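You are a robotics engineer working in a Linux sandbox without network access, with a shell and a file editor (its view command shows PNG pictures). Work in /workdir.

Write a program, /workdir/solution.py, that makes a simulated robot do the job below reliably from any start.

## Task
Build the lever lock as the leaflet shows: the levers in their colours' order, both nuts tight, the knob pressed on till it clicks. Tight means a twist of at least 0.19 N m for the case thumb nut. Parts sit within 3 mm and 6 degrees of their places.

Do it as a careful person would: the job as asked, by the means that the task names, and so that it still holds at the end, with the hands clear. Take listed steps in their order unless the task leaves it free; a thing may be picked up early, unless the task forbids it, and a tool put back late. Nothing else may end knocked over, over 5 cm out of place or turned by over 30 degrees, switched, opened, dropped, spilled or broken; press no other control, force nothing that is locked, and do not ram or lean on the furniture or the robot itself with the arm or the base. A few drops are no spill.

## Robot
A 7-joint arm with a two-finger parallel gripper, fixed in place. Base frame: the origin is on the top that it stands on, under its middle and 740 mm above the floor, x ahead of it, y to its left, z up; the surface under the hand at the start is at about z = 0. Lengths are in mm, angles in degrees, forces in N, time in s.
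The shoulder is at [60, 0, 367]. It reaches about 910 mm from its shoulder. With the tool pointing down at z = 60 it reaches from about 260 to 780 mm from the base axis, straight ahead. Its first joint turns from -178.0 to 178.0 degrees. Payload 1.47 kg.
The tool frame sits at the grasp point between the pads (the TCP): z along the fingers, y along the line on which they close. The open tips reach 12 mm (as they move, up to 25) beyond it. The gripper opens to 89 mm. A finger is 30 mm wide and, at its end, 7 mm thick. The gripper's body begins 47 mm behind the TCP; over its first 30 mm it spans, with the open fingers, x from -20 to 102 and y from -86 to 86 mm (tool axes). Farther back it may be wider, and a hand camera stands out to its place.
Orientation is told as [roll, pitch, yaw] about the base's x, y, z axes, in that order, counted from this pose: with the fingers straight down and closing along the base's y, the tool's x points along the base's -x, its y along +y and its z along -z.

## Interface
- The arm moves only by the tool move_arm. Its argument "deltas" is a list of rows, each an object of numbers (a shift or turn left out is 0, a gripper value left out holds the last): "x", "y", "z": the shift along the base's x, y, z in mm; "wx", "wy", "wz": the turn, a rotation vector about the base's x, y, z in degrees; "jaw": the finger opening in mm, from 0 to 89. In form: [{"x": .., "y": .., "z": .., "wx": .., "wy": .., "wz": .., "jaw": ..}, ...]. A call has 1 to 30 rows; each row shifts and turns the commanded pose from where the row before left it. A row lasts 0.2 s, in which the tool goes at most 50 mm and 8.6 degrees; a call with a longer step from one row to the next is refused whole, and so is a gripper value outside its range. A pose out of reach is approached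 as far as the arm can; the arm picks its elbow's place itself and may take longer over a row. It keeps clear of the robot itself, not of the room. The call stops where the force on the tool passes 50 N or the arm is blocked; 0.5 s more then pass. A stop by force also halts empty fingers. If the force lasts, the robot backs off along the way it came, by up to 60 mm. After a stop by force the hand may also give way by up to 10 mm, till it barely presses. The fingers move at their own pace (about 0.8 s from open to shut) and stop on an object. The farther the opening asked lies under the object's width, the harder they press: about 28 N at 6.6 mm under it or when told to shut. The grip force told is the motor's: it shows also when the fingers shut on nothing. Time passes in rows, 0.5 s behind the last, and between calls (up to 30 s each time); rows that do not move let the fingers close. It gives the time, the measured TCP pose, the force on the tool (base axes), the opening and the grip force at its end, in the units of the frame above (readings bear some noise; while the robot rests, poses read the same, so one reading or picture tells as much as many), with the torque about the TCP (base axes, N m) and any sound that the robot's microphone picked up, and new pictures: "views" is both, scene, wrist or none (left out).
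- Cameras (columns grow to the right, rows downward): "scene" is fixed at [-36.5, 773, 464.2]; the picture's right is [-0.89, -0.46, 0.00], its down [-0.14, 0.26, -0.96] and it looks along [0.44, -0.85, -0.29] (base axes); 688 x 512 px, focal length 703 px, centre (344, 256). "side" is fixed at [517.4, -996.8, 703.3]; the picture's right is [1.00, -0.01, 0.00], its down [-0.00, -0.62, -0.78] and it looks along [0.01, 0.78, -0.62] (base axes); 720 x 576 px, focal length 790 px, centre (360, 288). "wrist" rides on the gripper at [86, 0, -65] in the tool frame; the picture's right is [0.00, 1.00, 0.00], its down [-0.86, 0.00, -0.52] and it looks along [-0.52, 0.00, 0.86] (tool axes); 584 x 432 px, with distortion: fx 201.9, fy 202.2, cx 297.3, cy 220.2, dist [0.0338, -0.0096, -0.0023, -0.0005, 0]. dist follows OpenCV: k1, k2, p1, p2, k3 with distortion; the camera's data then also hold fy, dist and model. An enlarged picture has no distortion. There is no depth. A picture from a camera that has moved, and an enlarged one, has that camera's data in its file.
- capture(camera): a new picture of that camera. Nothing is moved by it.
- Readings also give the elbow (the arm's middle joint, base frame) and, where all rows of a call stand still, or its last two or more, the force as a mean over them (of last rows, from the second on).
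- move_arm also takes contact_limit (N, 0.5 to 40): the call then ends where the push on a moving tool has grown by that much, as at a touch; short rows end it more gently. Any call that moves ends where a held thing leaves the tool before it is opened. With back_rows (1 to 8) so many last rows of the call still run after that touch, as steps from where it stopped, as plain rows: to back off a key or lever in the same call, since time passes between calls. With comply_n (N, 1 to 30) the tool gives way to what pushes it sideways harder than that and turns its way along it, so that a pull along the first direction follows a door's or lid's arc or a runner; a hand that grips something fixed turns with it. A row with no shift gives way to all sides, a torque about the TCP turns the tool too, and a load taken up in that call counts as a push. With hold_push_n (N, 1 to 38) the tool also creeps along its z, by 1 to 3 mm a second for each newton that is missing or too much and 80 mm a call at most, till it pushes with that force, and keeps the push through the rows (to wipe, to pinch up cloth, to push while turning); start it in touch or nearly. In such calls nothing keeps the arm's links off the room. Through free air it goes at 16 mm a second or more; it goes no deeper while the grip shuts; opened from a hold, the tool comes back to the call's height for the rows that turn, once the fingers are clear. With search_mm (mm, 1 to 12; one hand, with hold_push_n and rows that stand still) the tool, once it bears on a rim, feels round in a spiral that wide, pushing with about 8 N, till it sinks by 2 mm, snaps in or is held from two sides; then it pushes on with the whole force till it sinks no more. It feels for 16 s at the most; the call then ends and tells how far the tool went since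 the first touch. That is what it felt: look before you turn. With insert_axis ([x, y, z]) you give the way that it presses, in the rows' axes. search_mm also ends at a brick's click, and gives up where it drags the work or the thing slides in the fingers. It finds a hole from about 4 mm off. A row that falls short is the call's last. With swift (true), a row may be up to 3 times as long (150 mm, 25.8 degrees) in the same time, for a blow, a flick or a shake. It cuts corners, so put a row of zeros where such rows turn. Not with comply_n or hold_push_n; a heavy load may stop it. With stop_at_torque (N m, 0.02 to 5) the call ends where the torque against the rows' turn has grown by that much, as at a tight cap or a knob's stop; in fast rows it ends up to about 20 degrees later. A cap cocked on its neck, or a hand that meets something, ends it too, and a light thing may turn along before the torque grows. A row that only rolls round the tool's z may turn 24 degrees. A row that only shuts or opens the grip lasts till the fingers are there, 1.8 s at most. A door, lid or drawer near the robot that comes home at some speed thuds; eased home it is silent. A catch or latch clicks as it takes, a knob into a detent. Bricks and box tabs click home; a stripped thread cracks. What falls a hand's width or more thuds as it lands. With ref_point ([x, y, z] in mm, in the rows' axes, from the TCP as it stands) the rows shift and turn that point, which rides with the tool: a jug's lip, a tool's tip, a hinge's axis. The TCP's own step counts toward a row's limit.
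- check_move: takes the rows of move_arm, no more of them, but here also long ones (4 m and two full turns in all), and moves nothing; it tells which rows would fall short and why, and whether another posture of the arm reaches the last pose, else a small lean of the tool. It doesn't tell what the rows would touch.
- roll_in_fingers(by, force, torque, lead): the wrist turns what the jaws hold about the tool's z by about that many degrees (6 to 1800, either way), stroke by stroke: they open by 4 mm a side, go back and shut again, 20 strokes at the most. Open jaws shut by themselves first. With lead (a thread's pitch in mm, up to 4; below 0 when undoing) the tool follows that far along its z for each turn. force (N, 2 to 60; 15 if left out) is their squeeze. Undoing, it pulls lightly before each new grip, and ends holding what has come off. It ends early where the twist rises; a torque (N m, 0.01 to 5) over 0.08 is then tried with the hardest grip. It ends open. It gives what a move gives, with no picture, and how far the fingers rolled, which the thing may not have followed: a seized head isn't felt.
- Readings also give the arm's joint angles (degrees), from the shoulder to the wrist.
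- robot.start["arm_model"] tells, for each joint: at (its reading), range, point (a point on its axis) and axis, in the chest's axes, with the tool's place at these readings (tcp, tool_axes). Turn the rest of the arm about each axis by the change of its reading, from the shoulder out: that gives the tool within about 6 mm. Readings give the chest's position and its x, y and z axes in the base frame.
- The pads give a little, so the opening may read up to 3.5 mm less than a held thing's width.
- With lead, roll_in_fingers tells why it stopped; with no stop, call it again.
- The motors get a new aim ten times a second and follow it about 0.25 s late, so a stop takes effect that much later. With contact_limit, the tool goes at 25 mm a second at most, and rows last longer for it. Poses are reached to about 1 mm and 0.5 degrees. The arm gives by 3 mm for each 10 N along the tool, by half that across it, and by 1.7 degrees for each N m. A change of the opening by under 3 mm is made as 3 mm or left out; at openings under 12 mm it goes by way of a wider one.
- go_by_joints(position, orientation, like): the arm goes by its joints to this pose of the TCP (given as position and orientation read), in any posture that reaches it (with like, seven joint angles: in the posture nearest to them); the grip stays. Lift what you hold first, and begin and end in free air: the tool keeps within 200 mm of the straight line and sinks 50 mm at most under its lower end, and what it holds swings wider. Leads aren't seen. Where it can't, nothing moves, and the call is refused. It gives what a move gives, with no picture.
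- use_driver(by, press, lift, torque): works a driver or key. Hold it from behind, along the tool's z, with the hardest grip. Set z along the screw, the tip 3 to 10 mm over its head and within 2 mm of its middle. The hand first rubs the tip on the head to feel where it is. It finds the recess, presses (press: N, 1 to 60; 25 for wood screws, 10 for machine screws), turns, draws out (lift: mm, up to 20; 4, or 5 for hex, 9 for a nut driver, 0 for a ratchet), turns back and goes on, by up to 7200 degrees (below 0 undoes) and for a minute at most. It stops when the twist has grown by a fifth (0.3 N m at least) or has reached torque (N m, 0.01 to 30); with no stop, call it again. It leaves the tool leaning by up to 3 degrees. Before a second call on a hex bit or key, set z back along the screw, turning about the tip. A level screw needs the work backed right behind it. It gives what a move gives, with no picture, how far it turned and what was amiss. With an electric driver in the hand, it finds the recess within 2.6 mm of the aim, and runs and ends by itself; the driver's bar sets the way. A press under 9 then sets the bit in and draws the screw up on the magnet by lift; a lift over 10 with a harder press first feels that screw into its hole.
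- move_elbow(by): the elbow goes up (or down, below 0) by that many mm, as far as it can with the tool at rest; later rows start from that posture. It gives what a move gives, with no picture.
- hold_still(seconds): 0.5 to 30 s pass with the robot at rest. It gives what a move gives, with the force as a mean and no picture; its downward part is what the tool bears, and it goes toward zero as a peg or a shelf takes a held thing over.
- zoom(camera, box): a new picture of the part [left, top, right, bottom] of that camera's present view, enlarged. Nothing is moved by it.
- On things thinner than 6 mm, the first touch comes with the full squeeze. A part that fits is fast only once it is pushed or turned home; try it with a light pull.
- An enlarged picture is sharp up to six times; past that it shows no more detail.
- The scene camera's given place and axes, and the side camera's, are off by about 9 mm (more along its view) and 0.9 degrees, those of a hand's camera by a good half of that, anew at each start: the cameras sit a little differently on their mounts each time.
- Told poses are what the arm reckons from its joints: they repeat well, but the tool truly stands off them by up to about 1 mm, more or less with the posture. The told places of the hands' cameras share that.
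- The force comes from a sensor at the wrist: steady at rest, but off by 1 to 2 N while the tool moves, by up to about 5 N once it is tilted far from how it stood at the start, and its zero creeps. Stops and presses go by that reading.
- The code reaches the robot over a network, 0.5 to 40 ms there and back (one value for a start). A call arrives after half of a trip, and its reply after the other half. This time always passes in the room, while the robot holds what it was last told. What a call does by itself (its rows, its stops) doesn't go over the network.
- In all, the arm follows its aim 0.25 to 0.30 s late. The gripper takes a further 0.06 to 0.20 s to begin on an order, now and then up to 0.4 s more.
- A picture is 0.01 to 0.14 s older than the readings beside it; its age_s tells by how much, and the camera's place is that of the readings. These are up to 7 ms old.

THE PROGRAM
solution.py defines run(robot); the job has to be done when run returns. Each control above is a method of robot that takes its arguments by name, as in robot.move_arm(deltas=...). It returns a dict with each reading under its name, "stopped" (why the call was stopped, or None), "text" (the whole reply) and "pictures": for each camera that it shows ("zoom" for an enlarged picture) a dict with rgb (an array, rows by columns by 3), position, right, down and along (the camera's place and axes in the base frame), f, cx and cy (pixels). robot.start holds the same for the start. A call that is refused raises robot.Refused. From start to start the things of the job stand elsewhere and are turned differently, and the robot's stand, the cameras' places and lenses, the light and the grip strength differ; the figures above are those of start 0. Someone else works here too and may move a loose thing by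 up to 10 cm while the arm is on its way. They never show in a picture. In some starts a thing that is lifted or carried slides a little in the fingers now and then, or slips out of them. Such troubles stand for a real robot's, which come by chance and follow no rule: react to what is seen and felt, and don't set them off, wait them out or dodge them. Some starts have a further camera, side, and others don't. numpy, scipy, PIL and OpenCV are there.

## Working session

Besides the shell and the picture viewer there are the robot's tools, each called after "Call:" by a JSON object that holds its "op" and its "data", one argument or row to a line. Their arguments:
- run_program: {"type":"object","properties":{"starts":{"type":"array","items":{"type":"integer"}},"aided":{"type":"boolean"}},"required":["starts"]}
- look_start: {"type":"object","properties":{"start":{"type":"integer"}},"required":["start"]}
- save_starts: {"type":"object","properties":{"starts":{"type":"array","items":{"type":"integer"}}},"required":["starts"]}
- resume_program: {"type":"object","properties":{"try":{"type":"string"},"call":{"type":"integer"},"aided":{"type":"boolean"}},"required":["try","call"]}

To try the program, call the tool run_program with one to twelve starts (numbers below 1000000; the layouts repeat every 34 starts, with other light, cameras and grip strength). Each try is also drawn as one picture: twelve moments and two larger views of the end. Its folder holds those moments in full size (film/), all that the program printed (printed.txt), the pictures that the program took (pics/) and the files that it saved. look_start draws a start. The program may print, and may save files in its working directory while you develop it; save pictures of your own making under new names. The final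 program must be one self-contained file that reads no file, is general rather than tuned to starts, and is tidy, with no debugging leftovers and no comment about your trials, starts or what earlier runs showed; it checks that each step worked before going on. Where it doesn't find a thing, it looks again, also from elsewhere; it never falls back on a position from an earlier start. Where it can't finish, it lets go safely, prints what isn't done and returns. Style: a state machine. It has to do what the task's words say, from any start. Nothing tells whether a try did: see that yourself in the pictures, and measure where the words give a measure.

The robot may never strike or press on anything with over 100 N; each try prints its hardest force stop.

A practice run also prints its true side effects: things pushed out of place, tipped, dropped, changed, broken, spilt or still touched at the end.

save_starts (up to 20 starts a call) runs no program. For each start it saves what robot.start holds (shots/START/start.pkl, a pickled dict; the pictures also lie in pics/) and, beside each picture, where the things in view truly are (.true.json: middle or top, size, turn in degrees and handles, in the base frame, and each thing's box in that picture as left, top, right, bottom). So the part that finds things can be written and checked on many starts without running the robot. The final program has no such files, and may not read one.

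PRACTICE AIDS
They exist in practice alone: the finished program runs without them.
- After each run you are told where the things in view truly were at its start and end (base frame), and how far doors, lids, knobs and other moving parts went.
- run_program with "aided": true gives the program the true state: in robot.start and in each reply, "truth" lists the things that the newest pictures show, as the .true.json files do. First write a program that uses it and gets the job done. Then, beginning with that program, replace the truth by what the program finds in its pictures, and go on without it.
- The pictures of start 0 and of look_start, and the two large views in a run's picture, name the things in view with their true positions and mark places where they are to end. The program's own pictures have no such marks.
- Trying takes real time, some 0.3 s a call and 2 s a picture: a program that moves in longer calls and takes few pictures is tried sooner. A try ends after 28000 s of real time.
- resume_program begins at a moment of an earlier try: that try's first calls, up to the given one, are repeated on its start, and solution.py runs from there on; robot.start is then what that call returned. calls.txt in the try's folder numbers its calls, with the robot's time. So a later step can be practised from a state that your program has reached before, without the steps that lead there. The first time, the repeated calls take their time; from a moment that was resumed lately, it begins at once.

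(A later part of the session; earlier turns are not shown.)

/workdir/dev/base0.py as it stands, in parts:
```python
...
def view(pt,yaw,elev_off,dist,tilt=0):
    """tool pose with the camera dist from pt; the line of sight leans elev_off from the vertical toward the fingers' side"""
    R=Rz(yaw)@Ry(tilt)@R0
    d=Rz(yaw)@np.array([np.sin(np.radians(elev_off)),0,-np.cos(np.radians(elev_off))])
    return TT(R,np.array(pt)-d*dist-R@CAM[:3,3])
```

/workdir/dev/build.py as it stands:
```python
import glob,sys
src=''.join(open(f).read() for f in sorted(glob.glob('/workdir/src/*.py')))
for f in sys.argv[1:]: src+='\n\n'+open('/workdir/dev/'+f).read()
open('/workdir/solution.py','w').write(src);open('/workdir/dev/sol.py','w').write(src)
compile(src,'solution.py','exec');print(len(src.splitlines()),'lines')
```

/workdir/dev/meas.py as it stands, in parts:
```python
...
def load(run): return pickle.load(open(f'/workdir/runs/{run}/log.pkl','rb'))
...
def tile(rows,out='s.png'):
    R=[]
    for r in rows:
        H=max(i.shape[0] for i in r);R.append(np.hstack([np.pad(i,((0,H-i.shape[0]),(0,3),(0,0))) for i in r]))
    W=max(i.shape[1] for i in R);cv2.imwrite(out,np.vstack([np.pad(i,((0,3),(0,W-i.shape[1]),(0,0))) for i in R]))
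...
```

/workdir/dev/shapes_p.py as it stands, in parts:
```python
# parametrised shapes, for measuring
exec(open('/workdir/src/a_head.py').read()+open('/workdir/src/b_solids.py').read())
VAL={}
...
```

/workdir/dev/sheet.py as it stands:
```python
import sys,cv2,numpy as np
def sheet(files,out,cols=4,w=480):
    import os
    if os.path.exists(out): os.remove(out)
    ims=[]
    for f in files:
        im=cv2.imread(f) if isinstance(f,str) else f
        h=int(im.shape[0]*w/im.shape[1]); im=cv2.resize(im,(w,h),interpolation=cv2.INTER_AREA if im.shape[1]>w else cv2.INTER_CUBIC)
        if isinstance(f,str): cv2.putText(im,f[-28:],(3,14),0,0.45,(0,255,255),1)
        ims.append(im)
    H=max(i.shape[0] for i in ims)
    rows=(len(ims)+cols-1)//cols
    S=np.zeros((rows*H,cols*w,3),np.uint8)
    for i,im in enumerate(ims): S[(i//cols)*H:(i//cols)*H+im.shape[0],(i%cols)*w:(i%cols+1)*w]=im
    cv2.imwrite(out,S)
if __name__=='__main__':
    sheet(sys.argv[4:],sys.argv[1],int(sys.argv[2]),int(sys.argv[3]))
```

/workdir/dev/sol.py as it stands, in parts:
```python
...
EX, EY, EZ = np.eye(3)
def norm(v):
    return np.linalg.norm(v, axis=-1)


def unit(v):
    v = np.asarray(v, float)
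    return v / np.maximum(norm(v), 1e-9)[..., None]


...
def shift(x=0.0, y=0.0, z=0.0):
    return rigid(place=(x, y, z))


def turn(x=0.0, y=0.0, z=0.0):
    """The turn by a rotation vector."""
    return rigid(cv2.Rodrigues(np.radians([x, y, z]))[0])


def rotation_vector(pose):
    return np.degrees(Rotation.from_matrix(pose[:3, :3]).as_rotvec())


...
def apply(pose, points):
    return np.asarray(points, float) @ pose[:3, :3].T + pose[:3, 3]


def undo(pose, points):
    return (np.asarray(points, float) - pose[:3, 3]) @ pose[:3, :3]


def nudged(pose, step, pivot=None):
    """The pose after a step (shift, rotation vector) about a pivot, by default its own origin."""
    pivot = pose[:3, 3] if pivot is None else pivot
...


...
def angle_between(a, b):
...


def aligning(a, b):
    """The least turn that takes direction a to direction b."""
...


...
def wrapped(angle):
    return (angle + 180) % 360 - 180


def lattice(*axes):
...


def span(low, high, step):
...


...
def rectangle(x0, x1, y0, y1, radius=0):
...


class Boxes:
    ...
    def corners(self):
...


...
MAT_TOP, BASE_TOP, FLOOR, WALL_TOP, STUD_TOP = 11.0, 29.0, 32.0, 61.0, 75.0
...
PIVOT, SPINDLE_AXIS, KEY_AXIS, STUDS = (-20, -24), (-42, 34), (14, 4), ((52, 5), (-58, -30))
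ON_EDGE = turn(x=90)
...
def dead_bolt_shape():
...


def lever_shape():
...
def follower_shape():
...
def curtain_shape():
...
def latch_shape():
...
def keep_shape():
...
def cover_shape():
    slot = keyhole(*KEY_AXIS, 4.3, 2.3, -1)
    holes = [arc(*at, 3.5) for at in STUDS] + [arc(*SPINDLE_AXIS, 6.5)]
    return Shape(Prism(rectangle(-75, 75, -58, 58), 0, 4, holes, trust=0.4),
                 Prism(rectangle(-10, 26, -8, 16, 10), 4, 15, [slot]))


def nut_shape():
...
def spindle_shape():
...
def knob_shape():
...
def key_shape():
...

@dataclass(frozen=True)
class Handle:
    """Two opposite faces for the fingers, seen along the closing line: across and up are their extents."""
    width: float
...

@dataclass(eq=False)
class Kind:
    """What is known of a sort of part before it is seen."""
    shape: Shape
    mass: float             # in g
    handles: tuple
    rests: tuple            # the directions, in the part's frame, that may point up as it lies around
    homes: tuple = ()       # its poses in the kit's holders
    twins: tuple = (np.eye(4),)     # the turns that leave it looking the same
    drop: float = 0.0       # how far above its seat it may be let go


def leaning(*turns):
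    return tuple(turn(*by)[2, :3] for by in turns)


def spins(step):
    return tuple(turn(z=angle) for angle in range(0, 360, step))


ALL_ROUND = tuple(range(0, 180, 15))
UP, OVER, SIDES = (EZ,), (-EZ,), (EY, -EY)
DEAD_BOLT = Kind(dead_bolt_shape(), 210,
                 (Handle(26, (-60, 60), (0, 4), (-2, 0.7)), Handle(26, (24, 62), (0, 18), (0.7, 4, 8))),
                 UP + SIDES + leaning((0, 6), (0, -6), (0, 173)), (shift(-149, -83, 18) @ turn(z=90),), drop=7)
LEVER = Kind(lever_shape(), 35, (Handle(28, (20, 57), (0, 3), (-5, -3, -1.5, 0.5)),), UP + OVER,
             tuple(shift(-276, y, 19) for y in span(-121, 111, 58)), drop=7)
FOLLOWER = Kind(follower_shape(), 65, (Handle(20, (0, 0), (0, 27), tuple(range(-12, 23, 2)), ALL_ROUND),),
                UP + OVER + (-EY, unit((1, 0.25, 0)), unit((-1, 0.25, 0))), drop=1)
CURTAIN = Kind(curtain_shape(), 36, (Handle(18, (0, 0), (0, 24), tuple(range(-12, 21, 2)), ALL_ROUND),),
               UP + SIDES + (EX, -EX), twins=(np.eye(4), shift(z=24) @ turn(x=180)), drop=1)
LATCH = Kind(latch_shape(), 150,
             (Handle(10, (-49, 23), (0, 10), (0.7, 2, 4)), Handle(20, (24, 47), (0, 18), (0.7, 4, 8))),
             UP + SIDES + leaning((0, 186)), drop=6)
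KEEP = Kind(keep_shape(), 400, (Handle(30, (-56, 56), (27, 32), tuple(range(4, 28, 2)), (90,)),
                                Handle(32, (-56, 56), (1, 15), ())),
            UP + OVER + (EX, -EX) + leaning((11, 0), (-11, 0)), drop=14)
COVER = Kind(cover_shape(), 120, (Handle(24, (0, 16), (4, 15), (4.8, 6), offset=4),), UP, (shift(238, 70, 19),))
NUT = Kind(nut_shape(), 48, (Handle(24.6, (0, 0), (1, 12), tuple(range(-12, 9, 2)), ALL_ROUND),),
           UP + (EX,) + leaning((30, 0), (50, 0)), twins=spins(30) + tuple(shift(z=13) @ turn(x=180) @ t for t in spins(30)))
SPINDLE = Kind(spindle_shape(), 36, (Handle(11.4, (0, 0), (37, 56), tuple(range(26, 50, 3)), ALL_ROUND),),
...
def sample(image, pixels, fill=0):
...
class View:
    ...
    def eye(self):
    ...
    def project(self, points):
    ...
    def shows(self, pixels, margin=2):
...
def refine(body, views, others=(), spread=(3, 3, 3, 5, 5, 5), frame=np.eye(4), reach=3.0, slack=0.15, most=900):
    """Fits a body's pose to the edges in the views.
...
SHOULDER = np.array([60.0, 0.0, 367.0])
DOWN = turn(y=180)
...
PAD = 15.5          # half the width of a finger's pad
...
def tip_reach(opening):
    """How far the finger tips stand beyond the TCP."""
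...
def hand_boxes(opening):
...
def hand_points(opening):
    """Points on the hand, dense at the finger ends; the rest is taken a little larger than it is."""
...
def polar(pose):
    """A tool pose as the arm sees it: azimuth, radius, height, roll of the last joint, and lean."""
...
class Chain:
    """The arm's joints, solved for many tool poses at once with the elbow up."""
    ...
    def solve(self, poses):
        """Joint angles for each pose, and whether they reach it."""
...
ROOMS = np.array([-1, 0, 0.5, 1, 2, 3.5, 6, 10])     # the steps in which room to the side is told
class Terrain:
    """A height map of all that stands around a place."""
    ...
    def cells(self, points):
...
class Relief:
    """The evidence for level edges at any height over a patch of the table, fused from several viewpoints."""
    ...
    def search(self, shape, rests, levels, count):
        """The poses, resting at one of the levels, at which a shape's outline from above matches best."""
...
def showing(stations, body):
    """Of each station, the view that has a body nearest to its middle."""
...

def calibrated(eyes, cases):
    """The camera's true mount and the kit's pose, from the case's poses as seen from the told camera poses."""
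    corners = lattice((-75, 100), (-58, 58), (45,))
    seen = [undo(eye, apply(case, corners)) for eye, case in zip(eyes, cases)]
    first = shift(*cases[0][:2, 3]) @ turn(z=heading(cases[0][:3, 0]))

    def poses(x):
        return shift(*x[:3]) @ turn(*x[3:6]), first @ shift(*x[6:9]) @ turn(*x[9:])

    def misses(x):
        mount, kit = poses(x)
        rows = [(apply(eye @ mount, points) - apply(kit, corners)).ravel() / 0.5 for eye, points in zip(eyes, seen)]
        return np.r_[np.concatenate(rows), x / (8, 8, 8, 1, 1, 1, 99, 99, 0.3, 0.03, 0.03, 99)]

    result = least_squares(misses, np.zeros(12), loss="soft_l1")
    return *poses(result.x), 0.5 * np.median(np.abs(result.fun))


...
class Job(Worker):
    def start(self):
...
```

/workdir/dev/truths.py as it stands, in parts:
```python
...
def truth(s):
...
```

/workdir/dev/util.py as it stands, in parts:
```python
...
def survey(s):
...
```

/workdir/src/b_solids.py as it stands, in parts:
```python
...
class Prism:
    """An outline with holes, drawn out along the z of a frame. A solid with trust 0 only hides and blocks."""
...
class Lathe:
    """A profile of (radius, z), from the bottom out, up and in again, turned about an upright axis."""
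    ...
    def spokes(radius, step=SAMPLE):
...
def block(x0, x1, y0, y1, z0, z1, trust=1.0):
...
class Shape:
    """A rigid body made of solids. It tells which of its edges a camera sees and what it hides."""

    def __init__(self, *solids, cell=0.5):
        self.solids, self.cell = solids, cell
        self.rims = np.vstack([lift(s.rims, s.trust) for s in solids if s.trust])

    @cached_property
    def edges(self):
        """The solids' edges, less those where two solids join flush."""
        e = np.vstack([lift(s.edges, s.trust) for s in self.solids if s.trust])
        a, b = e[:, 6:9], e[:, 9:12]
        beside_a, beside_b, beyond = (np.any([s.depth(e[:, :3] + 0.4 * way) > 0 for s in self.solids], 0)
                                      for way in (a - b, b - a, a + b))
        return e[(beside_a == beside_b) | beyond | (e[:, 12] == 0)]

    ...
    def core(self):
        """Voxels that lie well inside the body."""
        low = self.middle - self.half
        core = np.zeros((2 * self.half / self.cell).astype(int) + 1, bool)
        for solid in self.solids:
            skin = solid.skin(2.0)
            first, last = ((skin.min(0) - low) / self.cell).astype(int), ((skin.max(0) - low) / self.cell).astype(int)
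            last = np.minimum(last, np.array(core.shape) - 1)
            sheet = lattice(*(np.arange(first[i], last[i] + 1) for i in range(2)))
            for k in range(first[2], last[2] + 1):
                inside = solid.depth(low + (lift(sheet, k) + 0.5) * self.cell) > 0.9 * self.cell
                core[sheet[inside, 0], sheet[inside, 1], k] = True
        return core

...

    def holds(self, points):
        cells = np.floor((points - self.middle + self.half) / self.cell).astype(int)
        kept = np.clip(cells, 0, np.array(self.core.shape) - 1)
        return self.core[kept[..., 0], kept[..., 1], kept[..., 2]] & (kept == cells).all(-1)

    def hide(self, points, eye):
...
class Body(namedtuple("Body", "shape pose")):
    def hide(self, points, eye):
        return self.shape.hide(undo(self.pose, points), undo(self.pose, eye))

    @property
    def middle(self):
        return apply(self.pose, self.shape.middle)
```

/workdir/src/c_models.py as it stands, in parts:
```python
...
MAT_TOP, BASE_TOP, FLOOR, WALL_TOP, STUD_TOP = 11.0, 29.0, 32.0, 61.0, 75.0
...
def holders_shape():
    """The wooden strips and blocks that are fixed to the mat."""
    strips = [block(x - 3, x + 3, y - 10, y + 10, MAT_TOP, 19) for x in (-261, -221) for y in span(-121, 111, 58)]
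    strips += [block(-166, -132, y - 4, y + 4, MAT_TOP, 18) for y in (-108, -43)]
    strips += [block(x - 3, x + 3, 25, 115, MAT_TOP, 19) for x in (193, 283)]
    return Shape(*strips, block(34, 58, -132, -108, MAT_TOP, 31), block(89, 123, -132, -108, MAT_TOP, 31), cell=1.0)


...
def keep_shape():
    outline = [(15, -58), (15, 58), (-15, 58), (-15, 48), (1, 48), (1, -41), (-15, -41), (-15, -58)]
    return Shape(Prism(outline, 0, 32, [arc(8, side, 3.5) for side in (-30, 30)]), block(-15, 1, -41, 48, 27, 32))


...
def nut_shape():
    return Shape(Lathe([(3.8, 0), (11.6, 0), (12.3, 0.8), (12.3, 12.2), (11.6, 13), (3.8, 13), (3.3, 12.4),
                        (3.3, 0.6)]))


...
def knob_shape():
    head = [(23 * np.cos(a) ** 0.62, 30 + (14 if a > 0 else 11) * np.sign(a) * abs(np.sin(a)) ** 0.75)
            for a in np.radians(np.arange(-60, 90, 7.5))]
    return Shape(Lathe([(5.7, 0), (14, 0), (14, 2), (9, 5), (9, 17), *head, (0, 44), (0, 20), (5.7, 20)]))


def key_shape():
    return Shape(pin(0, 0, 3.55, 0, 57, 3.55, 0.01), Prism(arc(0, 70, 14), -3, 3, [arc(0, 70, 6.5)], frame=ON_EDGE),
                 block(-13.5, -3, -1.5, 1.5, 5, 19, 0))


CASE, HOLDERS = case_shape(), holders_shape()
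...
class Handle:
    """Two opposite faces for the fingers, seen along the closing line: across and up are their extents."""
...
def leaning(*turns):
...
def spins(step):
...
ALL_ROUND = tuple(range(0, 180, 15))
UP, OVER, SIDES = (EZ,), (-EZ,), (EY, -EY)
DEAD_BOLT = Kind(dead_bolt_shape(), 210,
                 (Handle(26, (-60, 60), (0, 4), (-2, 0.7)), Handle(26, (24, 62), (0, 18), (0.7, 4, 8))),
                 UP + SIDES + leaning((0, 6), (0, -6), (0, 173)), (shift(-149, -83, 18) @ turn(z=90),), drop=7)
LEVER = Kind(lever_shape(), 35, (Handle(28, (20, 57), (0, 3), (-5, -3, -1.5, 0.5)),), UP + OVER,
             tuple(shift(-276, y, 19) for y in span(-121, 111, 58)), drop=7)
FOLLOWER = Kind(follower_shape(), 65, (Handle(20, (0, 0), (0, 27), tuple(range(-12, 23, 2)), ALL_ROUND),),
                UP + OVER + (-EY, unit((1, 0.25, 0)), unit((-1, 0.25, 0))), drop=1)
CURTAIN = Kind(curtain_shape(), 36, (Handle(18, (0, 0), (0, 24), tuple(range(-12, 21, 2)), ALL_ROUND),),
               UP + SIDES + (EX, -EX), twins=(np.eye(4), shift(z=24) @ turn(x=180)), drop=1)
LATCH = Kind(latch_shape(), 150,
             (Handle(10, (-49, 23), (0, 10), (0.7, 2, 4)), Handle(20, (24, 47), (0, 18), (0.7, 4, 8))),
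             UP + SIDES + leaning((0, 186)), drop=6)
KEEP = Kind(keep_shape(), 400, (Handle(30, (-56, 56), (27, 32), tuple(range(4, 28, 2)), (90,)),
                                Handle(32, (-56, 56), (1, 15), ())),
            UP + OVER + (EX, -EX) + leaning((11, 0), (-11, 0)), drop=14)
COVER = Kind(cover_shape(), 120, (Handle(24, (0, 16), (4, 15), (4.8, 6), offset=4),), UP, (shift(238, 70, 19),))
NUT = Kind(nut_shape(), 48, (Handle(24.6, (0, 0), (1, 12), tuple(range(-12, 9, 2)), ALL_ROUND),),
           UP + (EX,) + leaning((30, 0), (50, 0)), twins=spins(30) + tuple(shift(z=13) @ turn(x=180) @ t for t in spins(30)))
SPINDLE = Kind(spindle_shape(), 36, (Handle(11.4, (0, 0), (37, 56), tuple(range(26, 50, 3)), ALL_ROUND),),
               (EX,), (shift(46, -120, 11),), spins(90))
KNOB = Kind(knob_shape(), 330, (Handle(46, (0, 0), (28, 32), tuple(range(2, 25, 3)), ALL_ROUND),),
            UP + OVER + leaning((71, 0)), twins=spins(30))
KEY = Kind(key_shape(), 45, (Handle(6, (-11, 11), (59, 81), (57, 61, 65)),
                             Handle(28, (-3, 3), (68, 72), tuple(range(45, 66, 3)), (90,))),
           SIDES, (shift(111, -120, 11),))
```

View /workdir/dev/s.png

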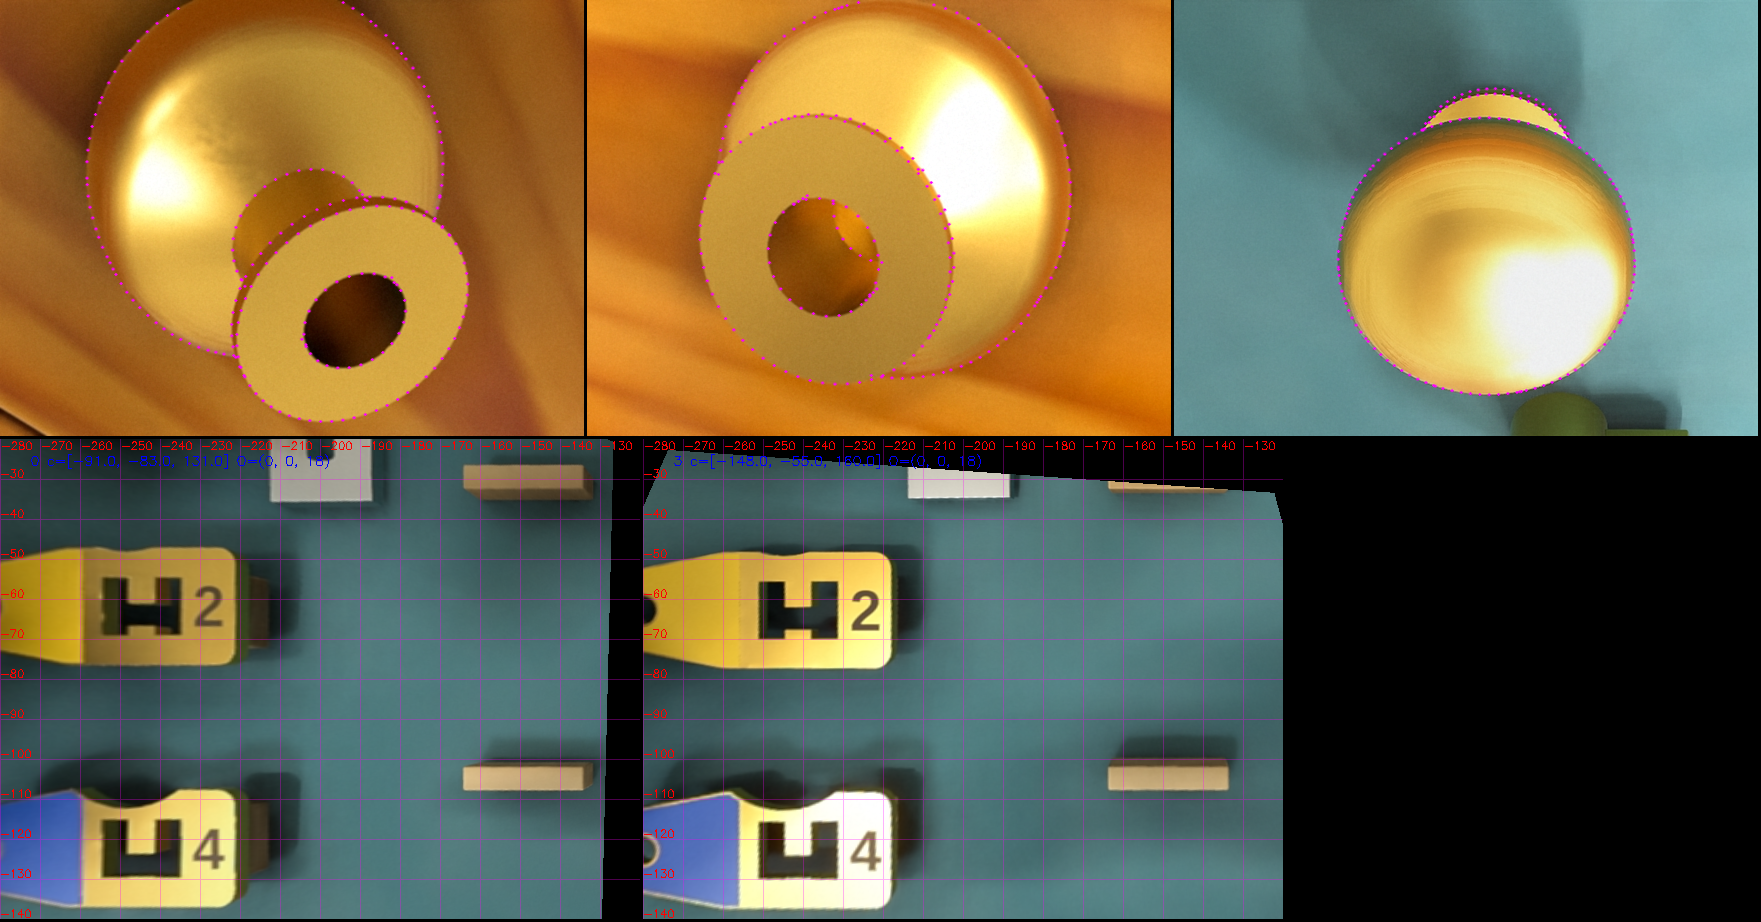

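```bash
cd /workdir; python3 - <<'E'
p='src/c_models.py';s=open(p).read()
s=s.replace('''    return Shape(Lathe([(3.8, 0), (11.6, 0), (12.3, 0.8), (12.3, 12.2), (11.6, 13), (3.8, 13), (3.3, 12.4),
                        (3.3, 0.6)]))''','''    return Shape(Lathe([(3.7, 0), (7.4, 0), (7.4, 3), (11.6, 3), (12.3, 3.8), (12.3, 12.2), (11.6, 13), (3.7, 13),
                        (3.4, 12.5), (3.4, 0.5)]))''')
i=s.index("    head = [(23 * np.cos(a)");j=s.index("\n\ndef key_shape")
s=s[:i]+'''    under = [(23 * np.cos(a) ** 0.81, 32 - 12.6 * np.sin(a) ** 0.52) for a in np.radians(np.arange(60, 0, -7.5))]
    dome = [(23 * np.cos(a) ** 0.56, 32 + 12 * np.sin(a) ** 0.85) for a in np.radians(np.arange(0, 90, 7.5))]
    return Shape(Lathe([(6.2, 0), (14, 0), (14, 2), (9, 5), (9, 18), *under, *dome, (0, 44), (0, 24), (6.2, 24)]))
'''+s[j:]
s=s.replace("block(-166, -132, y - 4, y + 4, MAT_TOP, 18) for y in (-108, -43)","block(-164, -134, y - 3, y + 3, MAT_TOP, 18) for y in (-105, -29.5)")
s=s.replace("(1, 48), (1, -41)","(1.2, 48), (1.2, -41)").replace("block(-15, 1, -41, 48, 27, 32)","block(-15, 1.2, -41, 48, 27, 32)")
s=s.replace("Handle(28, (20, 57), (0, 3)","Handle(28, (42, 57), (0, 3)")
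s=s.replace('''(Handle(24.6, (0, 0), (1, 12), tuple(range(-12, 9, 2)), ALL_ROUND),),
           UP + (EX,) + leaning((30, 0), (50, 0)), twins=spins(30) + tuple(shift(z=13) @ turn(x=180) @ t for t in spins(30)))''','''(Handle(24.6, (0, 0), (4, 12), tuple(range(-12, 9, 2)), ALL_ROUND),),
           UP + OVER + leaning((30, 0), (50, 0), (90, 0), (150, 0)), twins=spins(30))''')
s=s.replace("Handle(46, (0, 0), (28, 32)","Handle(46, (0, 0), (29, 33)")
s+='''KINDS = (COVER, DEAD_BOLT, KEEP, LATCH, LEVER, KNOB, KEY, SPINDLE, FOLLOWER, NUT, CURTAIN)
'''
open(p,'w').write(s)
E
python3 dev/build.py; cd dev; cat > f1.py <<'E'
from util import *
NAMES={'dead bolt':DEAD_BOLT,'lock lever':LEVER,'curtain':CURTAIN,'follower':FOLLOWER,'latch bolt':LATCH,'keep':KEEP,'cover':COVER,'spindle':SPINDLE,'bit key':KEY,'nut':NUT,'door knob':KNOB}
def kind_of(n): return [k for s,k in NAMES.items() if s in n][0]
if __name__=='__main__':
  for s in map(int,sys.argv[1:]):
    K,S,_=survey(s);T=truth(s);t=time.time()
    R=Relief(S,(-320,-320),(430,160),K);print(s,'relief',round(time.time()-t,1))
    others=[Body(CASE,K),Body(HOLDERS,K)]
    for n,k in NAMES.items():
        t=time.time();G=[K@h for h in k.homes]+R.search(k.shape,k.rests,(0,MAT_TOP)+((18,) if k.homes else ()),4+len([1 for x in T if n in x['name']]));t1=time.time()-t;t=time.time();out=[]
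        for g in G:
            b=Body(k.shape,g);f=refine(b,showing(S,b),others,spread=(3,3,3,10,10,10),reach=3,slack=.3,most=400);m=Body(k.shape,f.pose).middle
            near=min(T,key=lambda x:norm(m-x['centre']));d=norm(m-near['centre'])
            out.append('%s%.2f'%('*' if d<3 and n in near['name'] else (near['name'].split()[-1][:3] if d<15 else ''),f.score))
        print('  %-10s %.1f %.1f'%(n,t1,time.time()-t),' '.join(out))
E
python3 f1.py 0 21
```

```text
1149 lines
0 relief 2.0
  dead bolt  4.0 0.2 *0.71 *0.71 0.41 0.40 0.39 0.38
  lock lever 0.8 0.3 *0.56 *0.57 *0.59 *0.66 *0.68 *0.59 *0.57 *0.56 *0.66 lev0.69 0.32 lev0.25 0.32 lev0.24
  curtain    0.4 0.1 *0.64 lev0.26 0.51 0.30 0.31
  follower   0.6 0.1 *0.62 fol0.49 0.37 fol0.47 0.36
  latch bolt 1.1 0.1 *0.60 0.31 0.33 bol0.26 0.38
  keep       2.2 0.1 0.38 *0.66 0.31 0.32 0.36
  cover      0.9 0.1 *0.62 *0.62 0.20 nut0.16 0.16 0.18
  spindle    0.2 0.1 *0.55 lev0.32 lev0.30 lev0.30 0.27 0.32
  bit key    0.8 0.1 *0.55 lev0.14 0.13 0.15 0.14 0.15
  nut        0.5 0.1 *0.70 *0.66 0.26 0.39 0.21 0.35
  door knob  0.6 0.2 *0.50 0.14 lev0.16 lev0.12 0.14
21 relief 2.5
  dead bolt  4.6 0.2 *0.60 *0.59 bol0.41 0.36 0.36 0.30
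  lock lever 0.6 0.2 *0.56 *0.56 *0.57 *0.69 *0.70 *0.55 *0.56 *0.57 *0.70 *0.70 0.32 lev0.24 0.35 0.31
  curtain    0.4 0.1 *0.68 lev0.24 0.45 0.36 lev0.25
  follower   0.5 0.1 *0.57 0.33 0.35 0.22 spi0.26
  latch bolt 1.1 0.1 *0.58 0.27 0.44 bol0.43 0.30
  keep       2.2 0.2 *0.36 bol0.34 kee0.31 0.36 kee0.27
  cover      1.0 0.1 *0.66 *0.66 0.19 0.17 0.21 0.49
  spindle    0.2 0.1 *0.53 lev0.33 lev0.32 bol0.39 0.30 0.34
  bit key    1.0 0.1 *0.51 0.28 bol0.20 0.26 0.23 lev0.16
  nut        0.8 0.1 *0.56 *0.61 0.25 0.20 nut0.37 cur0.24
  door knob  0.5 0.8 *0.57 kno0.17 0.21 0.19 0.09
```

```bash
cd /workdir
python3 - <<'E'
p='src/b_solids.py';s=open(p).read()
s=s.replace('''    def __init__(self, *solids, cell=0.5):
        self.solids, self.cell = solids, cell
''','''    def __init__(self, *solids, clear=(), cell=0.5):
        self.solids, self.opaque, self.cell = (*solids, *clear), solids, cell
''').replace("for s in solids if s.trust])\n","for s in self.solids if s.trust])\n").replace('''        for solid in self.solids:
            skin = solid.skin(2.0)''','''        for solid in self.opaque:
            skin = solid.skin(2.0)''').replace('"""Voxels that lie well inside the body."""','"""Voxels that lie well inside the body, its clear solids aside."""')
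s=s.replace('''    def holds(self, points):''','''    def settled(self, up):
        """The direction that ends pointing up if the body is let go on a level top with this one up."""
        ring = Lathe.spokes(1) * 0.03 + EZ
        while True:
            trials = np.vstack([up, unit(ring @ aligning(EZ, up + 1e-6 * EX)[:3, :3].T)])
            best = ((self.balance - self.hull) @ trials.T).max(0).argmin()
            if best == 0:
                return up
            up = trials[best]

    def holds(self, points):''')
s=s.replace('''    @property
    def middle(self):
        return apply(self.pose, self.shape.middle)
''','''    @property
    def middle(self):
        return apply(self.pose, self.shape.middle)

    @property
    def hull(self):
        return apply(self.pose, self.shape.hull)

    def clashes(self, other):
        """Whether two bodies run well into each other."""
        return any(a.shape.holds(undo(a.pose, apply(b.pose, b.shape.skin[::3]))).mean() > 0.04
                   for a, b in ((self, other), (other, self)))
''')
open(p,'w').write(s)
p='src/c_models.py';s=open(p).read()
s=s.replace('''    return Shape(Prism(rectangle(-75, 75, -58, 58), 0, 4, holes, trust=0.4),
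                 Prism(rectangle(-10, 26, -8, 16, 10), 4, 15, [slot]))''','''    return Shape(Prism(rectangle(-10, 26, -8, 16, 10), 4, 15, [slot]),
                 clear=[Prism(rectangle(-75, 75, -58, 58), 0, 4, holes, trust=0.4)])''')
s=s[:s.index("\n\n@dataclass(frozen=True)")]+'''

@dataclass(eq=False)
class Handle:
    """Two opposite faces for the fingers, which close along the y of one of the frames."""
    width: float
    across: tuple               # the faces' extent along the frame's x
    up: tuple                   # and along its z
    frames: tuple = (np.eye(4),)
    depths: tuple = ()          # heights to try for the pads' lowest corner, where even steps will not do


@dataclass(eq=False)
class Kind:
    """What is known of a sort of part before it is seen."""
    shape: Shape
    mass: float                 # in g
    handles: tuple
    rests: tuple                # the directions, in the part's frame, that may point up as it lies around
    homes: tuple = ()           # its poses in the kit's holders
    twins: tuple = (np.eye(4),)     # the turns that change nothing
    likes: tuple = ()           # the turns that change little in its looks
    drop: float = 0.0           # how far above its seat it may be let go


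def leaning(*turns):
    return tuple(turn(*by)[2, :3] for by in turns)


def spins(step, end=360):
    return tuple(turn(z=angle) for angle in range(0, end, step))


def about(height, *turns):
    return tuple(shift(z=height) @ by @ shift(z=-height) for by in turns)


ROUND, FLIP, ACROSS = spins(15, 180), turn(x=180), turn(z=90)
UP, OVER, SIDES = (EZ,), (-EZ,), (EY, -EY)
DEAD_BOLT = Kind(dead_bolt_shape(), 210,
                 (Handle(26, (-60, 60), (0, 4), depths=(-2, 0.7)), Handle(26, (24, 62), (0, 18)),
                  Handle(18, (24, 62), (-13, 13), (shift(z=9) @ ON_EDGE,))),
                 UP + SIDES + leaning((0, 6), (0, -6), (0, 173)), (shift(-149, -83, 18) @ ACROSS,), drop=7)
LEVER = Kind(lever_shape(), 35, (Handle(28, (42, 57), (0, 3), depths=(-7, -5, -3, -1.5, 0.5)),), UP,
             tuple(shift(-276, y, 19) for y in span(-121, 111, 58)), drop=7)
FOLLOWER = Kind(follower_shape(), 65, (Handle(20, (0, 0), (0, 27), ROUND),),
                UP + OVER + (-EY, unit((1, 0.25, 0)), unit((-1, 0.25, 0))), likes=about(13.5, turn(y=180)), drop=1)
CURTAIN = Kind(curtain_shape(), 36, (Handle(18, (0, 0), (0, 24), ROUND),), UP + SIDES + (EX, -EX),
               twins=about(12, np.eye(4), FLIP), likes=spins(24)[1:], drop=1)
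LATCH = Kind(latch_shape(), 150,
             (Handle(10, (-49, 23), (0, 10), depths=(0.7, 2, 4)), Handle(20, (24, 47), (0, 18)),
              Handle(18, (24, 44), (-10, 10), (shift(z=9) @ ON_EDGE,))),
             UP + SIDES + leaning((0, 186)), drop=6)
KEEP = Kind(keep_shape(), 400,
            (Handle(30, (-56, 56), (27, 32), (ACROSS,)), Handle(13.8, (-22, 22), (0, 26), (shift(8.1) @ ACROSS,)),
             Handle(32, (-22, 22), (1.2, 15), (shift(z=16) @ turn(y=90) @ ACROSS,)),
             Handle(5, (-22, 22), (-15, 0), (shift(z=29.5) @ turn(y=90) @ ACROSS,))),
            UP + OVER + (EX, -EX) + leaning((11, 0), (-11, 0)),
            likes=about(16, *(turn(y=y) @ turn(z=z) for y in (0, 90, 180, 270) for z in (0, 180)))[1:], drop=14)
COVER = Kind(cover_shape(), 120, (Handle(24, (0, 16), (4, 15), (shift(y=4),), (4.8, 6)),), UP, (shift(238, 70, 19),))
NUT = Kind(nut_shape(), 48, (Handle(24.6, (0, 0), (4, 12), ROUND),),
           UP + OVER + leaning((30, 0), (50, 0), (90, 0), (150, 0)), twins=spins(30),
           likes=about(8, FLIP) + about(6.5, FLIP))
SPINDLE = Kind(spindle_shape(), 36, (Handle(11.4, (0, 0), (37, 56), ROUND),), (EX,), (shift(46, -120, 11),),
               twins=spins(90), likes=spins(22, 88)[1:])
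KNOB = Kind(knob_shape(), 330, (Handle(46, (0, 0), (29, 33), ROUND),), UP + OVER + leaning((71, 0)), twins=spins(30))
KEY = Kind(key_shape(), 45, (Handle(6, (-11, 11), (59, 81)), Handle(28, (-3, 3), (68, 72), (ACROSS,))), SIDES,
           (shift(111, -120, 11),))
LEVER_ORDER = ("red", "yellow", "green", "blue", "white")
HUES = {"red": 2, "yellow": 48, "green": 135, "blue": 222}


@dataclass(eq=False)
class Part:
    name: str
    kind: Kind
    seat: np.ndarray            # in the kit's frame
    pose: np.ndarray = None     # where it was last known to be
    done: bool = False

    @property
    def body(self):
        return Body(self.kind.shape, self.pose)


def parts_list():
    """The parts in the leaflet's order."""
    levers = [Part(f"{colour} lever", LEVER, shift(*PIVOT, FLOOR + 4 + 3 * i)) for i, colour in enumerate(LEVER_ORDER)]
    nuts = [Part(f"{which} nut", NUT, shift(*at, WALL_TOP + 4)) for which, at in zip(("first", "second"), STUDS)]
    return [Part("dead bolt", DEAD_BOLT, shift(27.9, PIVOT[1], FLOOR)), *levers,
            Part("follower", FOLLOWER, shift(*SPINDLE_AXIS, FLOOR)), Part("curtain", CURTAIN, shift(*KEY_AXIS, FLOOR)),
            Part("latch bolt", LATCH, shift(33, SPINDLE_AXIS[1], FLOOR)), Part("keep", KEEP, shift(92, 0, BASE_TOP)),
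            Part("cover", COVER, shift(z=WALL_TOP)), *nuts, Part("spindle", SPINDLE, shift(*SPINDLE_AXIS, FLOOR)),
            Part("knob", KNOB, shift(*SPINDLE_AXIS, FLOOR + 35)), Part("key", KEY, shift(*KEY_AXIS, FLOOR))]
'''
open(p,'w').write(s)
p='src/g_find.py';s=open(p).read()
s=s.replace('''def calibrated(''','''def best_fit(kind, guess, views, others, slack):
    """Fits a part near a guess, and tries the poses that look alike as well."""
    def fitted(pose, reach):
        return refine(Body(kind.shape, pose), views, others, (3, 3, 3, 10, 10, 10), reach=reach, slack=slack, most=450)

    first = fitted(guess, 3.0)
    fits = [first] + [fitted(first.pose @ like, 2.0) for like in kind.likes]
    return max(fits, key=lambda fit: fit.score * min(1.0, fit.seen / (0.7 * first.seen + 1e-6)))


def lever_colour(pose, views):
    """The name of the colour at a lever's round end, from the view that shows it at its strongest."""
    spots = apply(pose, lattice(span(8, 19, 1), span(-6, 6, 1), (3,)))
    colours = [np.median(sample(view.rgb, view.project(spots)[None])[0], axis=0) for view in views
               if view.shows(view.project(spots)).all() and not view.screens.hide(spots, view.eye).any()]
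    if not colours:
        return None
    hue, saturation, _ = max(cv2.cvtColor(np.float32([colours]), cv2.COLOR_RGB2HSV)[0], key=lambda hsv: hsv[1])
    return "white" if saturation < 0.33 else min(HUES, key=lambda name: abs(wrapped(hue - HUES[name])))


def calibrated(''')
open(p,'w').write(s)
E
cat > src/h_plan.py <<'E'


# ------------------------------------------------------------------------------------------ planning holds

Grips = namedtuple("Grips", "poses costs width")    # tool poses in a part's frame that share one orientation
Plan = namedtuple("Plan", "cost grip width opening target seating")
PICK_SPARE, RELEASE_SPARE = 5, 2    # the least by which the fingers stand wider than the part
STEEPEST = 68                       # the most that the tool may lean


@lru_cache(None)
def grips_of(kind):
    """All the ways to hold a part, each with a cost that grows as the hold gets less sure."""
    families = []
    for handle in kind.handles:
        face = lattice(span(*handle.across, 1.5), span(*handle.up, 1))
        balance = undo(handle.frames[0], kind.shape.balance)[::2]
        places = lattice(span(handle.across[0] - 12, handle.across[1] + 12, 3),
                         handle.depths or np.arange(handle.up[1] - 2.3, handle.up[0] - 24, -2.0))
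        for tilt in range(-180, 180, 10):
            axes = turn(y=-tilt) @ DOWN
            side, along = axes[:3:2, 0], axes[:3:2, 2]
            tips = places + (0, PAD * abs(along[0]))
            deep, off = (tips[:, None] - face) @ along, (face - tips[:, None]) @ side
            patch = (deep > 1.5) & (deep < 28) & (np.abs(off) < PAD - 2.5)
            share = patch / np.maximum(patch.sum(1, keepdims=True), 1)
            middle = share @ face
            spread = np.sum(share * norm(face - middle[:, None]), 1)
            costs = ((2 + kind.mass * norm(middle - balance) / 700) / (spread + 2) + np.abs(np.sum(share * off, 1)) / 25
                     + 4 / np.clip((deep * patch).max(1), 1, 14))
            kept = np.flatnonzero(patch.any(1))
            kept = kept[np.argsort(costs[kept])]
            poses = np.tile(axes, (len(kept), 1, 1))
            poses[:, :3:2, 3] = tips[kept] - along * tip_reach(handle.width)
            families += [Grips(frame @ poses @ hand, costs[kept], handle.width)
                         for frame in handle.frames for hand in spins(180) if len(kept)]
    return families


def fits_between_fingers(shape, grips, width):
    """For each grip, whether nothing of the part but its handle is in the hand's way."""
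    skin = shape.skin[::max(1, len(shape.skin) // 900)]
    local = np.abs((skin - grips[:, None, :3, 3]) @ grips[:, :3, :3] + (0, 0, 99))
    x, y, behind = local[..., 0], local[..., 1], tip_reach(width) + 99 - local[..., 2]
    finger = (x < PAD + 1) & (y > width / 2 + 0.6) & (y < width / 2 + 20) & (behind > -0.5)
    return ~(finger | ((behind > 50) & (x < 60))).any(1)


class Planner:
    """Finds a grip that serves both where a part lies and where it is to go."""

    def __init__(self, chain, kit, others, part):
        self.chain, self.kit, self.others, self.part = chain, kit, others, part
        self.shape, self.refused = part.kind.shape, []
        self.around = Terrain(kit, others, part.body.middle)
        families = [f for f in grips_of(part.kind) if (part.pose @ f.poses[0])[2, 2] < -np.cos(np.radians(STEEPEST))]
        costs = self.strain([part.pose @ f.poses[0] for f in families])
        self.families = [(cost, f) for cost, f in zip(costs, families) if np.isfinite(cost)]
        self.picks = {}

    def strain(self, poses):
        """How awkward each tool pose is for the arm; without end where it is out of reach."""
        poses = np.reshape(poses, (-1, 4, 4))
        if not len(poses):
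            return np.zeros(0)
        joints, reached = self.chain.solve(poses)
        lean = angle_between(poses[:, :3, 2], -EZ)
        cost = (lean / 45) ** 2 + 0.4 * (joints[:, 6] / 150) ** 4 + 0.4 * (np.abs(joints[:, 5]) < 10)
        return np.where(reached & (lean < STEEPEST), cost + 0.3 * (joints[:, 3] < 42), np.inf)

    def pickable(self, family):
        """The grips of a family for which there is room where the part lies, their costs and openings."""
        if id(family) not in self.picks:
            hand = hand_points(round(family.width + PICK_SPARE))
            kept = np.flatnonzero(self.around.room(self.part.pose @ family.poses, hand[::9]) >= 0)
            kept = kept[fits_between_fingers(self.shape, family.poses[kept], family.width)][:220]
            room = self.around.room(self.part.pose @ family.poses[kept], hand)
            kept, room = kept[room >= 0.5], room[room >= 0.5]
            self.picks[id(family)] = (family.poses[kept], family.costs[kept] + 0.8 / room,
                                      family.width + PICK_SPARE + np.minimum(room, 6))
        return self.picks[id(family)]

    def choose(self, options, terrain, drop, spare, seating):
        """The best plan among options of (cost so far, family of grips, the part's pose at the end)."""
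        best = None
        for cost, family, target in sorted(options, key=lambda option: option[0] + option[1].costs[0]):
            if not cost + family.costs[0] < (best.cost - 0.15 if best else 99):
                break
            grips, costs, openings = self.pickable(family)
            if seating and self.part.kind is NUT:
                costs = costs + 99 * (np.abs(grips[:, :2, 2:]).max((1, 2)) > 0.01)
            hand = hand_points(round(family.width + spare))
            lifts = np.maximum(terrain.lifts(target @ grips, hand) + 0.4, 0)[:, 1:]
            fall = np.where(lifts <= drop, 0.5 / ROOMS[2:] + lifts / max(drop, 4), 99).min(1)
            totals = cost + costs + fall
            for index in np.argsort(totals)[:3]:
                ends = np.array([self.part.pose, target]) @ grips[index]
                fresh = not any(np.allclose(ends[0][:3, :3], pose[:3, :3], atol=0.1) for pose in self.refused)
                if totals[index] < (best.cost if best else 99) and fresh and np.isfinite(self.strain(ends)).all():
                    best = Plan(totals[index], grips[index], family.width, openings[index], target, seating)
        return best

    def to_seat(self):
        kind, seat = self.part.kind, self.kit @ self.part.seat
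        options = [(cost, family, seat @ twin) for cost, family in self.families for twin in kind.twins
                   if (twin @ family.poses[0])[2, 2] < (-0.999 if kind is NUT else -0.37)]
        strains = self.strain([target @ family.poses[0] for _, family, target in options])
        options = [(cost + 1.5 * strain, *rest) for (cost, *rest), strain in zip(options, strains)]
        return self.choose(options, Terrain(self.kit, self.others, seat[:3, 3]), kind.drop, RELEASE_SPARE, True)

    def better_ups(self):
        """Directions that may point up as the part is let go so that it comes to lie more upright, with costs."""
        now, ups = self.part.pose[2, :3], []
        goals = np.unique(np.round([twin[:3, 2] for twin in self.part.kind.twins]), axis=0)
        upset = angle_between(goals, now).min()
        for goal in goals:
            ups.append((0.0, goal))
            sides = Lathe.spokes(1) if angle_between(goal, now) > 150 else [unit(now * (1, 1, 0))]
            for side in sides if upset > 20 else ():
                way = [goal * np.cos(a) + side * np.sin(a) for a in np.radians(np.arange(6, 150, 6))]
                rests = [self.shape.settled(up) for up in way]
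                for up, rest, beyond in zip(way, rests, rests[1:]):
                    left = angle_between(goals, rest).min()
                    if left < upset - 30 and angle_between(rest, beyond) < 20:
                        ups.append((left / 15 + angle_between(up, rest) / 12, up))
        return ups

    def free_spot(self):
        """A place at a handy reach, flat and clear far enough around."""
        terrain = Terrain(self.kit, self.others, self.kit[:3, 3], 500, 2.0)
        uneven = cv2.morphologyEx(terrain.heights, cv2.MORPH_GRADIENT, np.ones((3, 3))) > 1
        tall = terrain.heights > MAT_TOP + 2
        spots = apply(self.kit, lattice(span(-280, 300, 10), span(-260, 110, 10), (0,)))
        flat, clear = (2 * cv2.distanceTransform(np.uint8(~mask), cv2.DIST_L2, 3)[terrain.cells(spots)]
                       for mask in (uneven, tall))
        spots[:, 2] = terrain.heights[terrain.cells(spots)]
        costs = (np.abs(norm((spots - SHOULDER)[:, :2]) - 540) / 60 + norm(spots - self.part.body.middle) / 300
                 + (spots[:, 2] < 5) * 0.5 + np.maximum(self.shape.radius + 60 - clear, 0) / 15
                 + 99 * ((flat < self.shape.radius + 14) | (spots[:, 2] > MAT_TOP + 2)))
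        return spots[costs.argmin()]

    def to_table(self):
        """A plan that sets the part down more upright or handier than it lies now."""
        spot, options = self.free_spot(), []
        rests = []
        for cost, up in self.better_ups():
            pose = aligning(up + 1e-6 * EY, EZ) @ shift(*-self.shape.middle)
            rests.append((cost, shift(z=-apply(pose, self.shape.hull)[:, 2].min()) @ pose))
        for cost, family in self.families:
            body = np.vstack(hand_boxes(family.width + 6).corners()[6:])
            fitting = [(more + (angle_between(pose[:3, :3] @ family.poses[0][:3, 2], -EZ) / 45) ** 2, pose)
                       for more, pose in rests if apply(pose @ family.poses[0], body)[:, 2].min() > -4]
            for more, pose in sorted(fitting, key=lambda pair: pair[0])[:3]:
                options.append((cost + more, family, pose))
        options = [option for option in sorted(options, key=lambda option: option[0] + option[1].costs[0])[:400]
                   if len(self.pickable(option[1])[0])][:60]
        options = [(cost, family, shift(*spot) @ spin @ pose) for cost, family, pose in options for spin in spins(30)]
        strains = self.strain([target @ family.poses[0] for _, family, target in options])
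        options = [(cost + 0.5 * strain, *rest) for (cost, *rest), strain in zip(options, strains)]
        return self.choose(options, Terrain(self.kit, self.others, spot), 0.0, 6, False)
E
cat > dev/p1.py <<'E'
# offline planning test from the true layouts
from util import *
from f1 import kind_of
def world(s):
    K,S,_=survey(s);T=truth(s);parts=parts_list();R=Relief(S,(-320,-320),(430,160),K);others=[Body(CASE,K),Body(HOLDERS,K)];used=[]
    for p in parts:
        t=[t for t in T if kind_of(t['name']) is p.kind and (p.kind is not LEVER or t['name'].split()[0]==p.name.split()[0]) and t not in used][0];used.append(t)
        c=undo(K,t['centre']);G=[K@h for h in p.kind.homes]+Relief(S,c[:2]-10,c[:2]+10,K).search(p.kind.shape,p.kind.rests,(0,11,18),3)
        F=[best_fit(p.kind,g,showing(S,Body(p.kind.shape,g)),others,.3) for g in G if norm(Body(p.kind.shape,g).middle-t['centre'])<20]
        f=max(F,key=lambda f:f.score);p.pose=f.pose
        print(p.name[:6],'%.2f/%.1f/%d:%d'%(f.score,norm(p.body.middle-t['centre']),angle_between(f.pose[:3,2],EZ),t['tilt']),end=' ')
    print();return K,[p.pose for p in parts]
def show(pl,part):
    if not pl: return 'none'
    a,b=polar(part.pose@pl.grip),polar(pl.target@pl.grip);tip=apply(pl.grip,(0,0,tip_reach(pl.width)))
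    return 'cost %.1f w%d/%d tip %s pick r%d roll %d lean %d,%d  end r%d roll %d lean %d,%d tilt %d'%(pl.cost,pl.width,pl.opening,tip.round(1),*a[[1,3,4,5]],*b[[1,3,4,5]],angle_between(pl.target[:3,2],EZ))
if __name__=='__main__':
  import os
  names=sys.argv[1].split(',')
  for s in map(int,sys.argv[2:]):
    f=f'w{s}.pkl'
    if not os.path.exists(f): pickle.dump(world(s),open(f,'wb'))
    K,P=pickle.load(open(f,'rb'));parts=parts_list();chain=Chain(pickle.load(open(f'../shots/{s}/start.pkl','rb')))
    for p,q in zip(parts,P): p.pose=q
    for p in parts:
        if names==['all'] or any(n in p.name for n in names):
          for k in range(4):
            t=time.time();pl=Planner(chain,K,[Body(CASE,K),Body(HOLDERS,K)]+[o.body for o in parts if o is not p],p);a=pl.to_seat()
            if a and a.cost<6: print(s,'%-12s %.1fs'%(p.name,time.time()-t),show(a,p));break
            b=pl.to_table();print(s,'%-12s %.1fs'%(p.name,time.time()-t),'(seat %s) TABLE'%(a and round(a.cost,1)),show(b,p))
            if not b: break
            up=p.kind.shape.settled(b.target[2,:3]);Q=aligning(b.target[:3,:3]@up+1e-9,EZ);Q=nudged(b.target,np.r_[0,0,0,rotation_vector(Q)],Body(p.kind.shape,b.target).middle)
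            p.pose=shift(z=Body(p.kind.shape,b.target).hull[:,2].min()-Body(p.kind.shape,Q).hull[:,2].min())@Q
        p.pose=K@p.seat
E
python3 dev/build.py; cd dev; python3 p1.py all 0
```

```text
1382 lines
dead b 0.72/0.9/0:0 red le 0.66/0.4/1:0 yellow 0.57/0.2/0:0 green  0.68/3.4/6:0 blue l 0.56/0.4/2:0 white  0.59/0.3/0:0 follow 0.62/0.4/0:0 curtai 0.64/0.7/0:0 latch  0.60/0.9/1:0 keep 0.66/0.9/0:0 cover 0.62/0.4/0:0 first  0.65/0.4/1:0 second 0.70/0.9/2:0 spindl 0.56/0.7/0:0 knob 0.24/5.3/7:0 key 0.55/1.1/0:0 
0 dead bolt    2.6s cost 2.8 w26/37 tip [65.1  0.   0.4] pick r385 roll -57 lean -8,5  end r602 roll 19 lean 3,9 tilt 0
0 red lever    0.4s cost 2.4 w28/36 tip [48.   0.  -2.3] pick r370 roll 48 lean 8,6  end r541 roll 21 lean 3,9 tilt 0
0 yellow lever 0.5s cost 2.4 w28/39 tip [48.   0.  -2.3] pick r294 roll 33 lean 5,8  end r541 roll 21 lean 3,9 tilt 0
0 green lever  0.5s cost 2.9 w28/36 tip [51.   0.  -1.5] pick r413 roll 52 lean 5,-4  end r540 roll 21 lean 0,0 tilt 0
0 blue lever   0.3s cost 2.3 w28/36 tip [51.   0.  -4.3] pick r262 roll 22 lean -1,-9  end r536 roll 21 lean -3,-9 tilt 0
0 white lever  0.4s cost 2.3 w28/39 tip [45.   0.  -4.3] pick r327 roll 41 lean 6,7  end r539 roll 21 lean 3,9 tilt 0
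0 follower     0.6s cost 2.8 w20/31 tip [-2.3 -8.7 18.4] pick r799 roll -156 lean -12,-27  end r503 roll -43 lean -20,21 tilt 0
0 curtain      1.7s cost 1.1 w18/29 tip [0.  6.  5.7] pick r703 roll -25 lean 0,0  end r538 roll -64 lean 0,0 tilt 0
0 latch bolt   1.2s cost 1.9 w10/21 tip [5.  0.  0.7] pick r616 roll 35 lean 0,0  end r570 roll 26 lean 0,0 tilt 0
0 keep         3.5s cost 2.8 w30/41 tip [-0.  -3.  24.4] pick r715 roll 19 lean -3,-9  end r606 roll 111 lean -9,3 tilt 0
0 cover        0.5s cost 2.3 w24/35 tip [10.9  4.  10.1] pick r771 roll 22 lean -6,-18  end r525 roll 25 lean -8,-18 tilt 0
0 first nut    1.0s cost 1.0 w24/35 tip [0.  0.  1.7] pick r555 roll 10 lean -1,0  end r571 roll 23 lean 0,0 tilt 0
0 second nut   1.2s cost 1.0 w24/35 tip [0.  0.  1.7] pick r444 roll -4 lean -2,0  end r456 roll 9 lean 0,0 tilt 0
0 spindle      0.6s cost 0.8 w11/22 tip [ 0.   0.  33.7] pick r527 roll -18 lean 0,0  end r500 roll 15 lean 0,0 tilt 0
0 knob         0.5s cost 3.0 w46/57 tip [-3.1 11.6 16.7] pick r811 roll -16 lean 4,-34  end r497 roll -14 lean 9,-38 tilt 0
0 key          0.6s cost 0.7 w6/17 tip [ 0.   0.  56.7] pick r591 roll 10 lean 0,0  end r536 roll 25 lean 0,0 tilt 0
```

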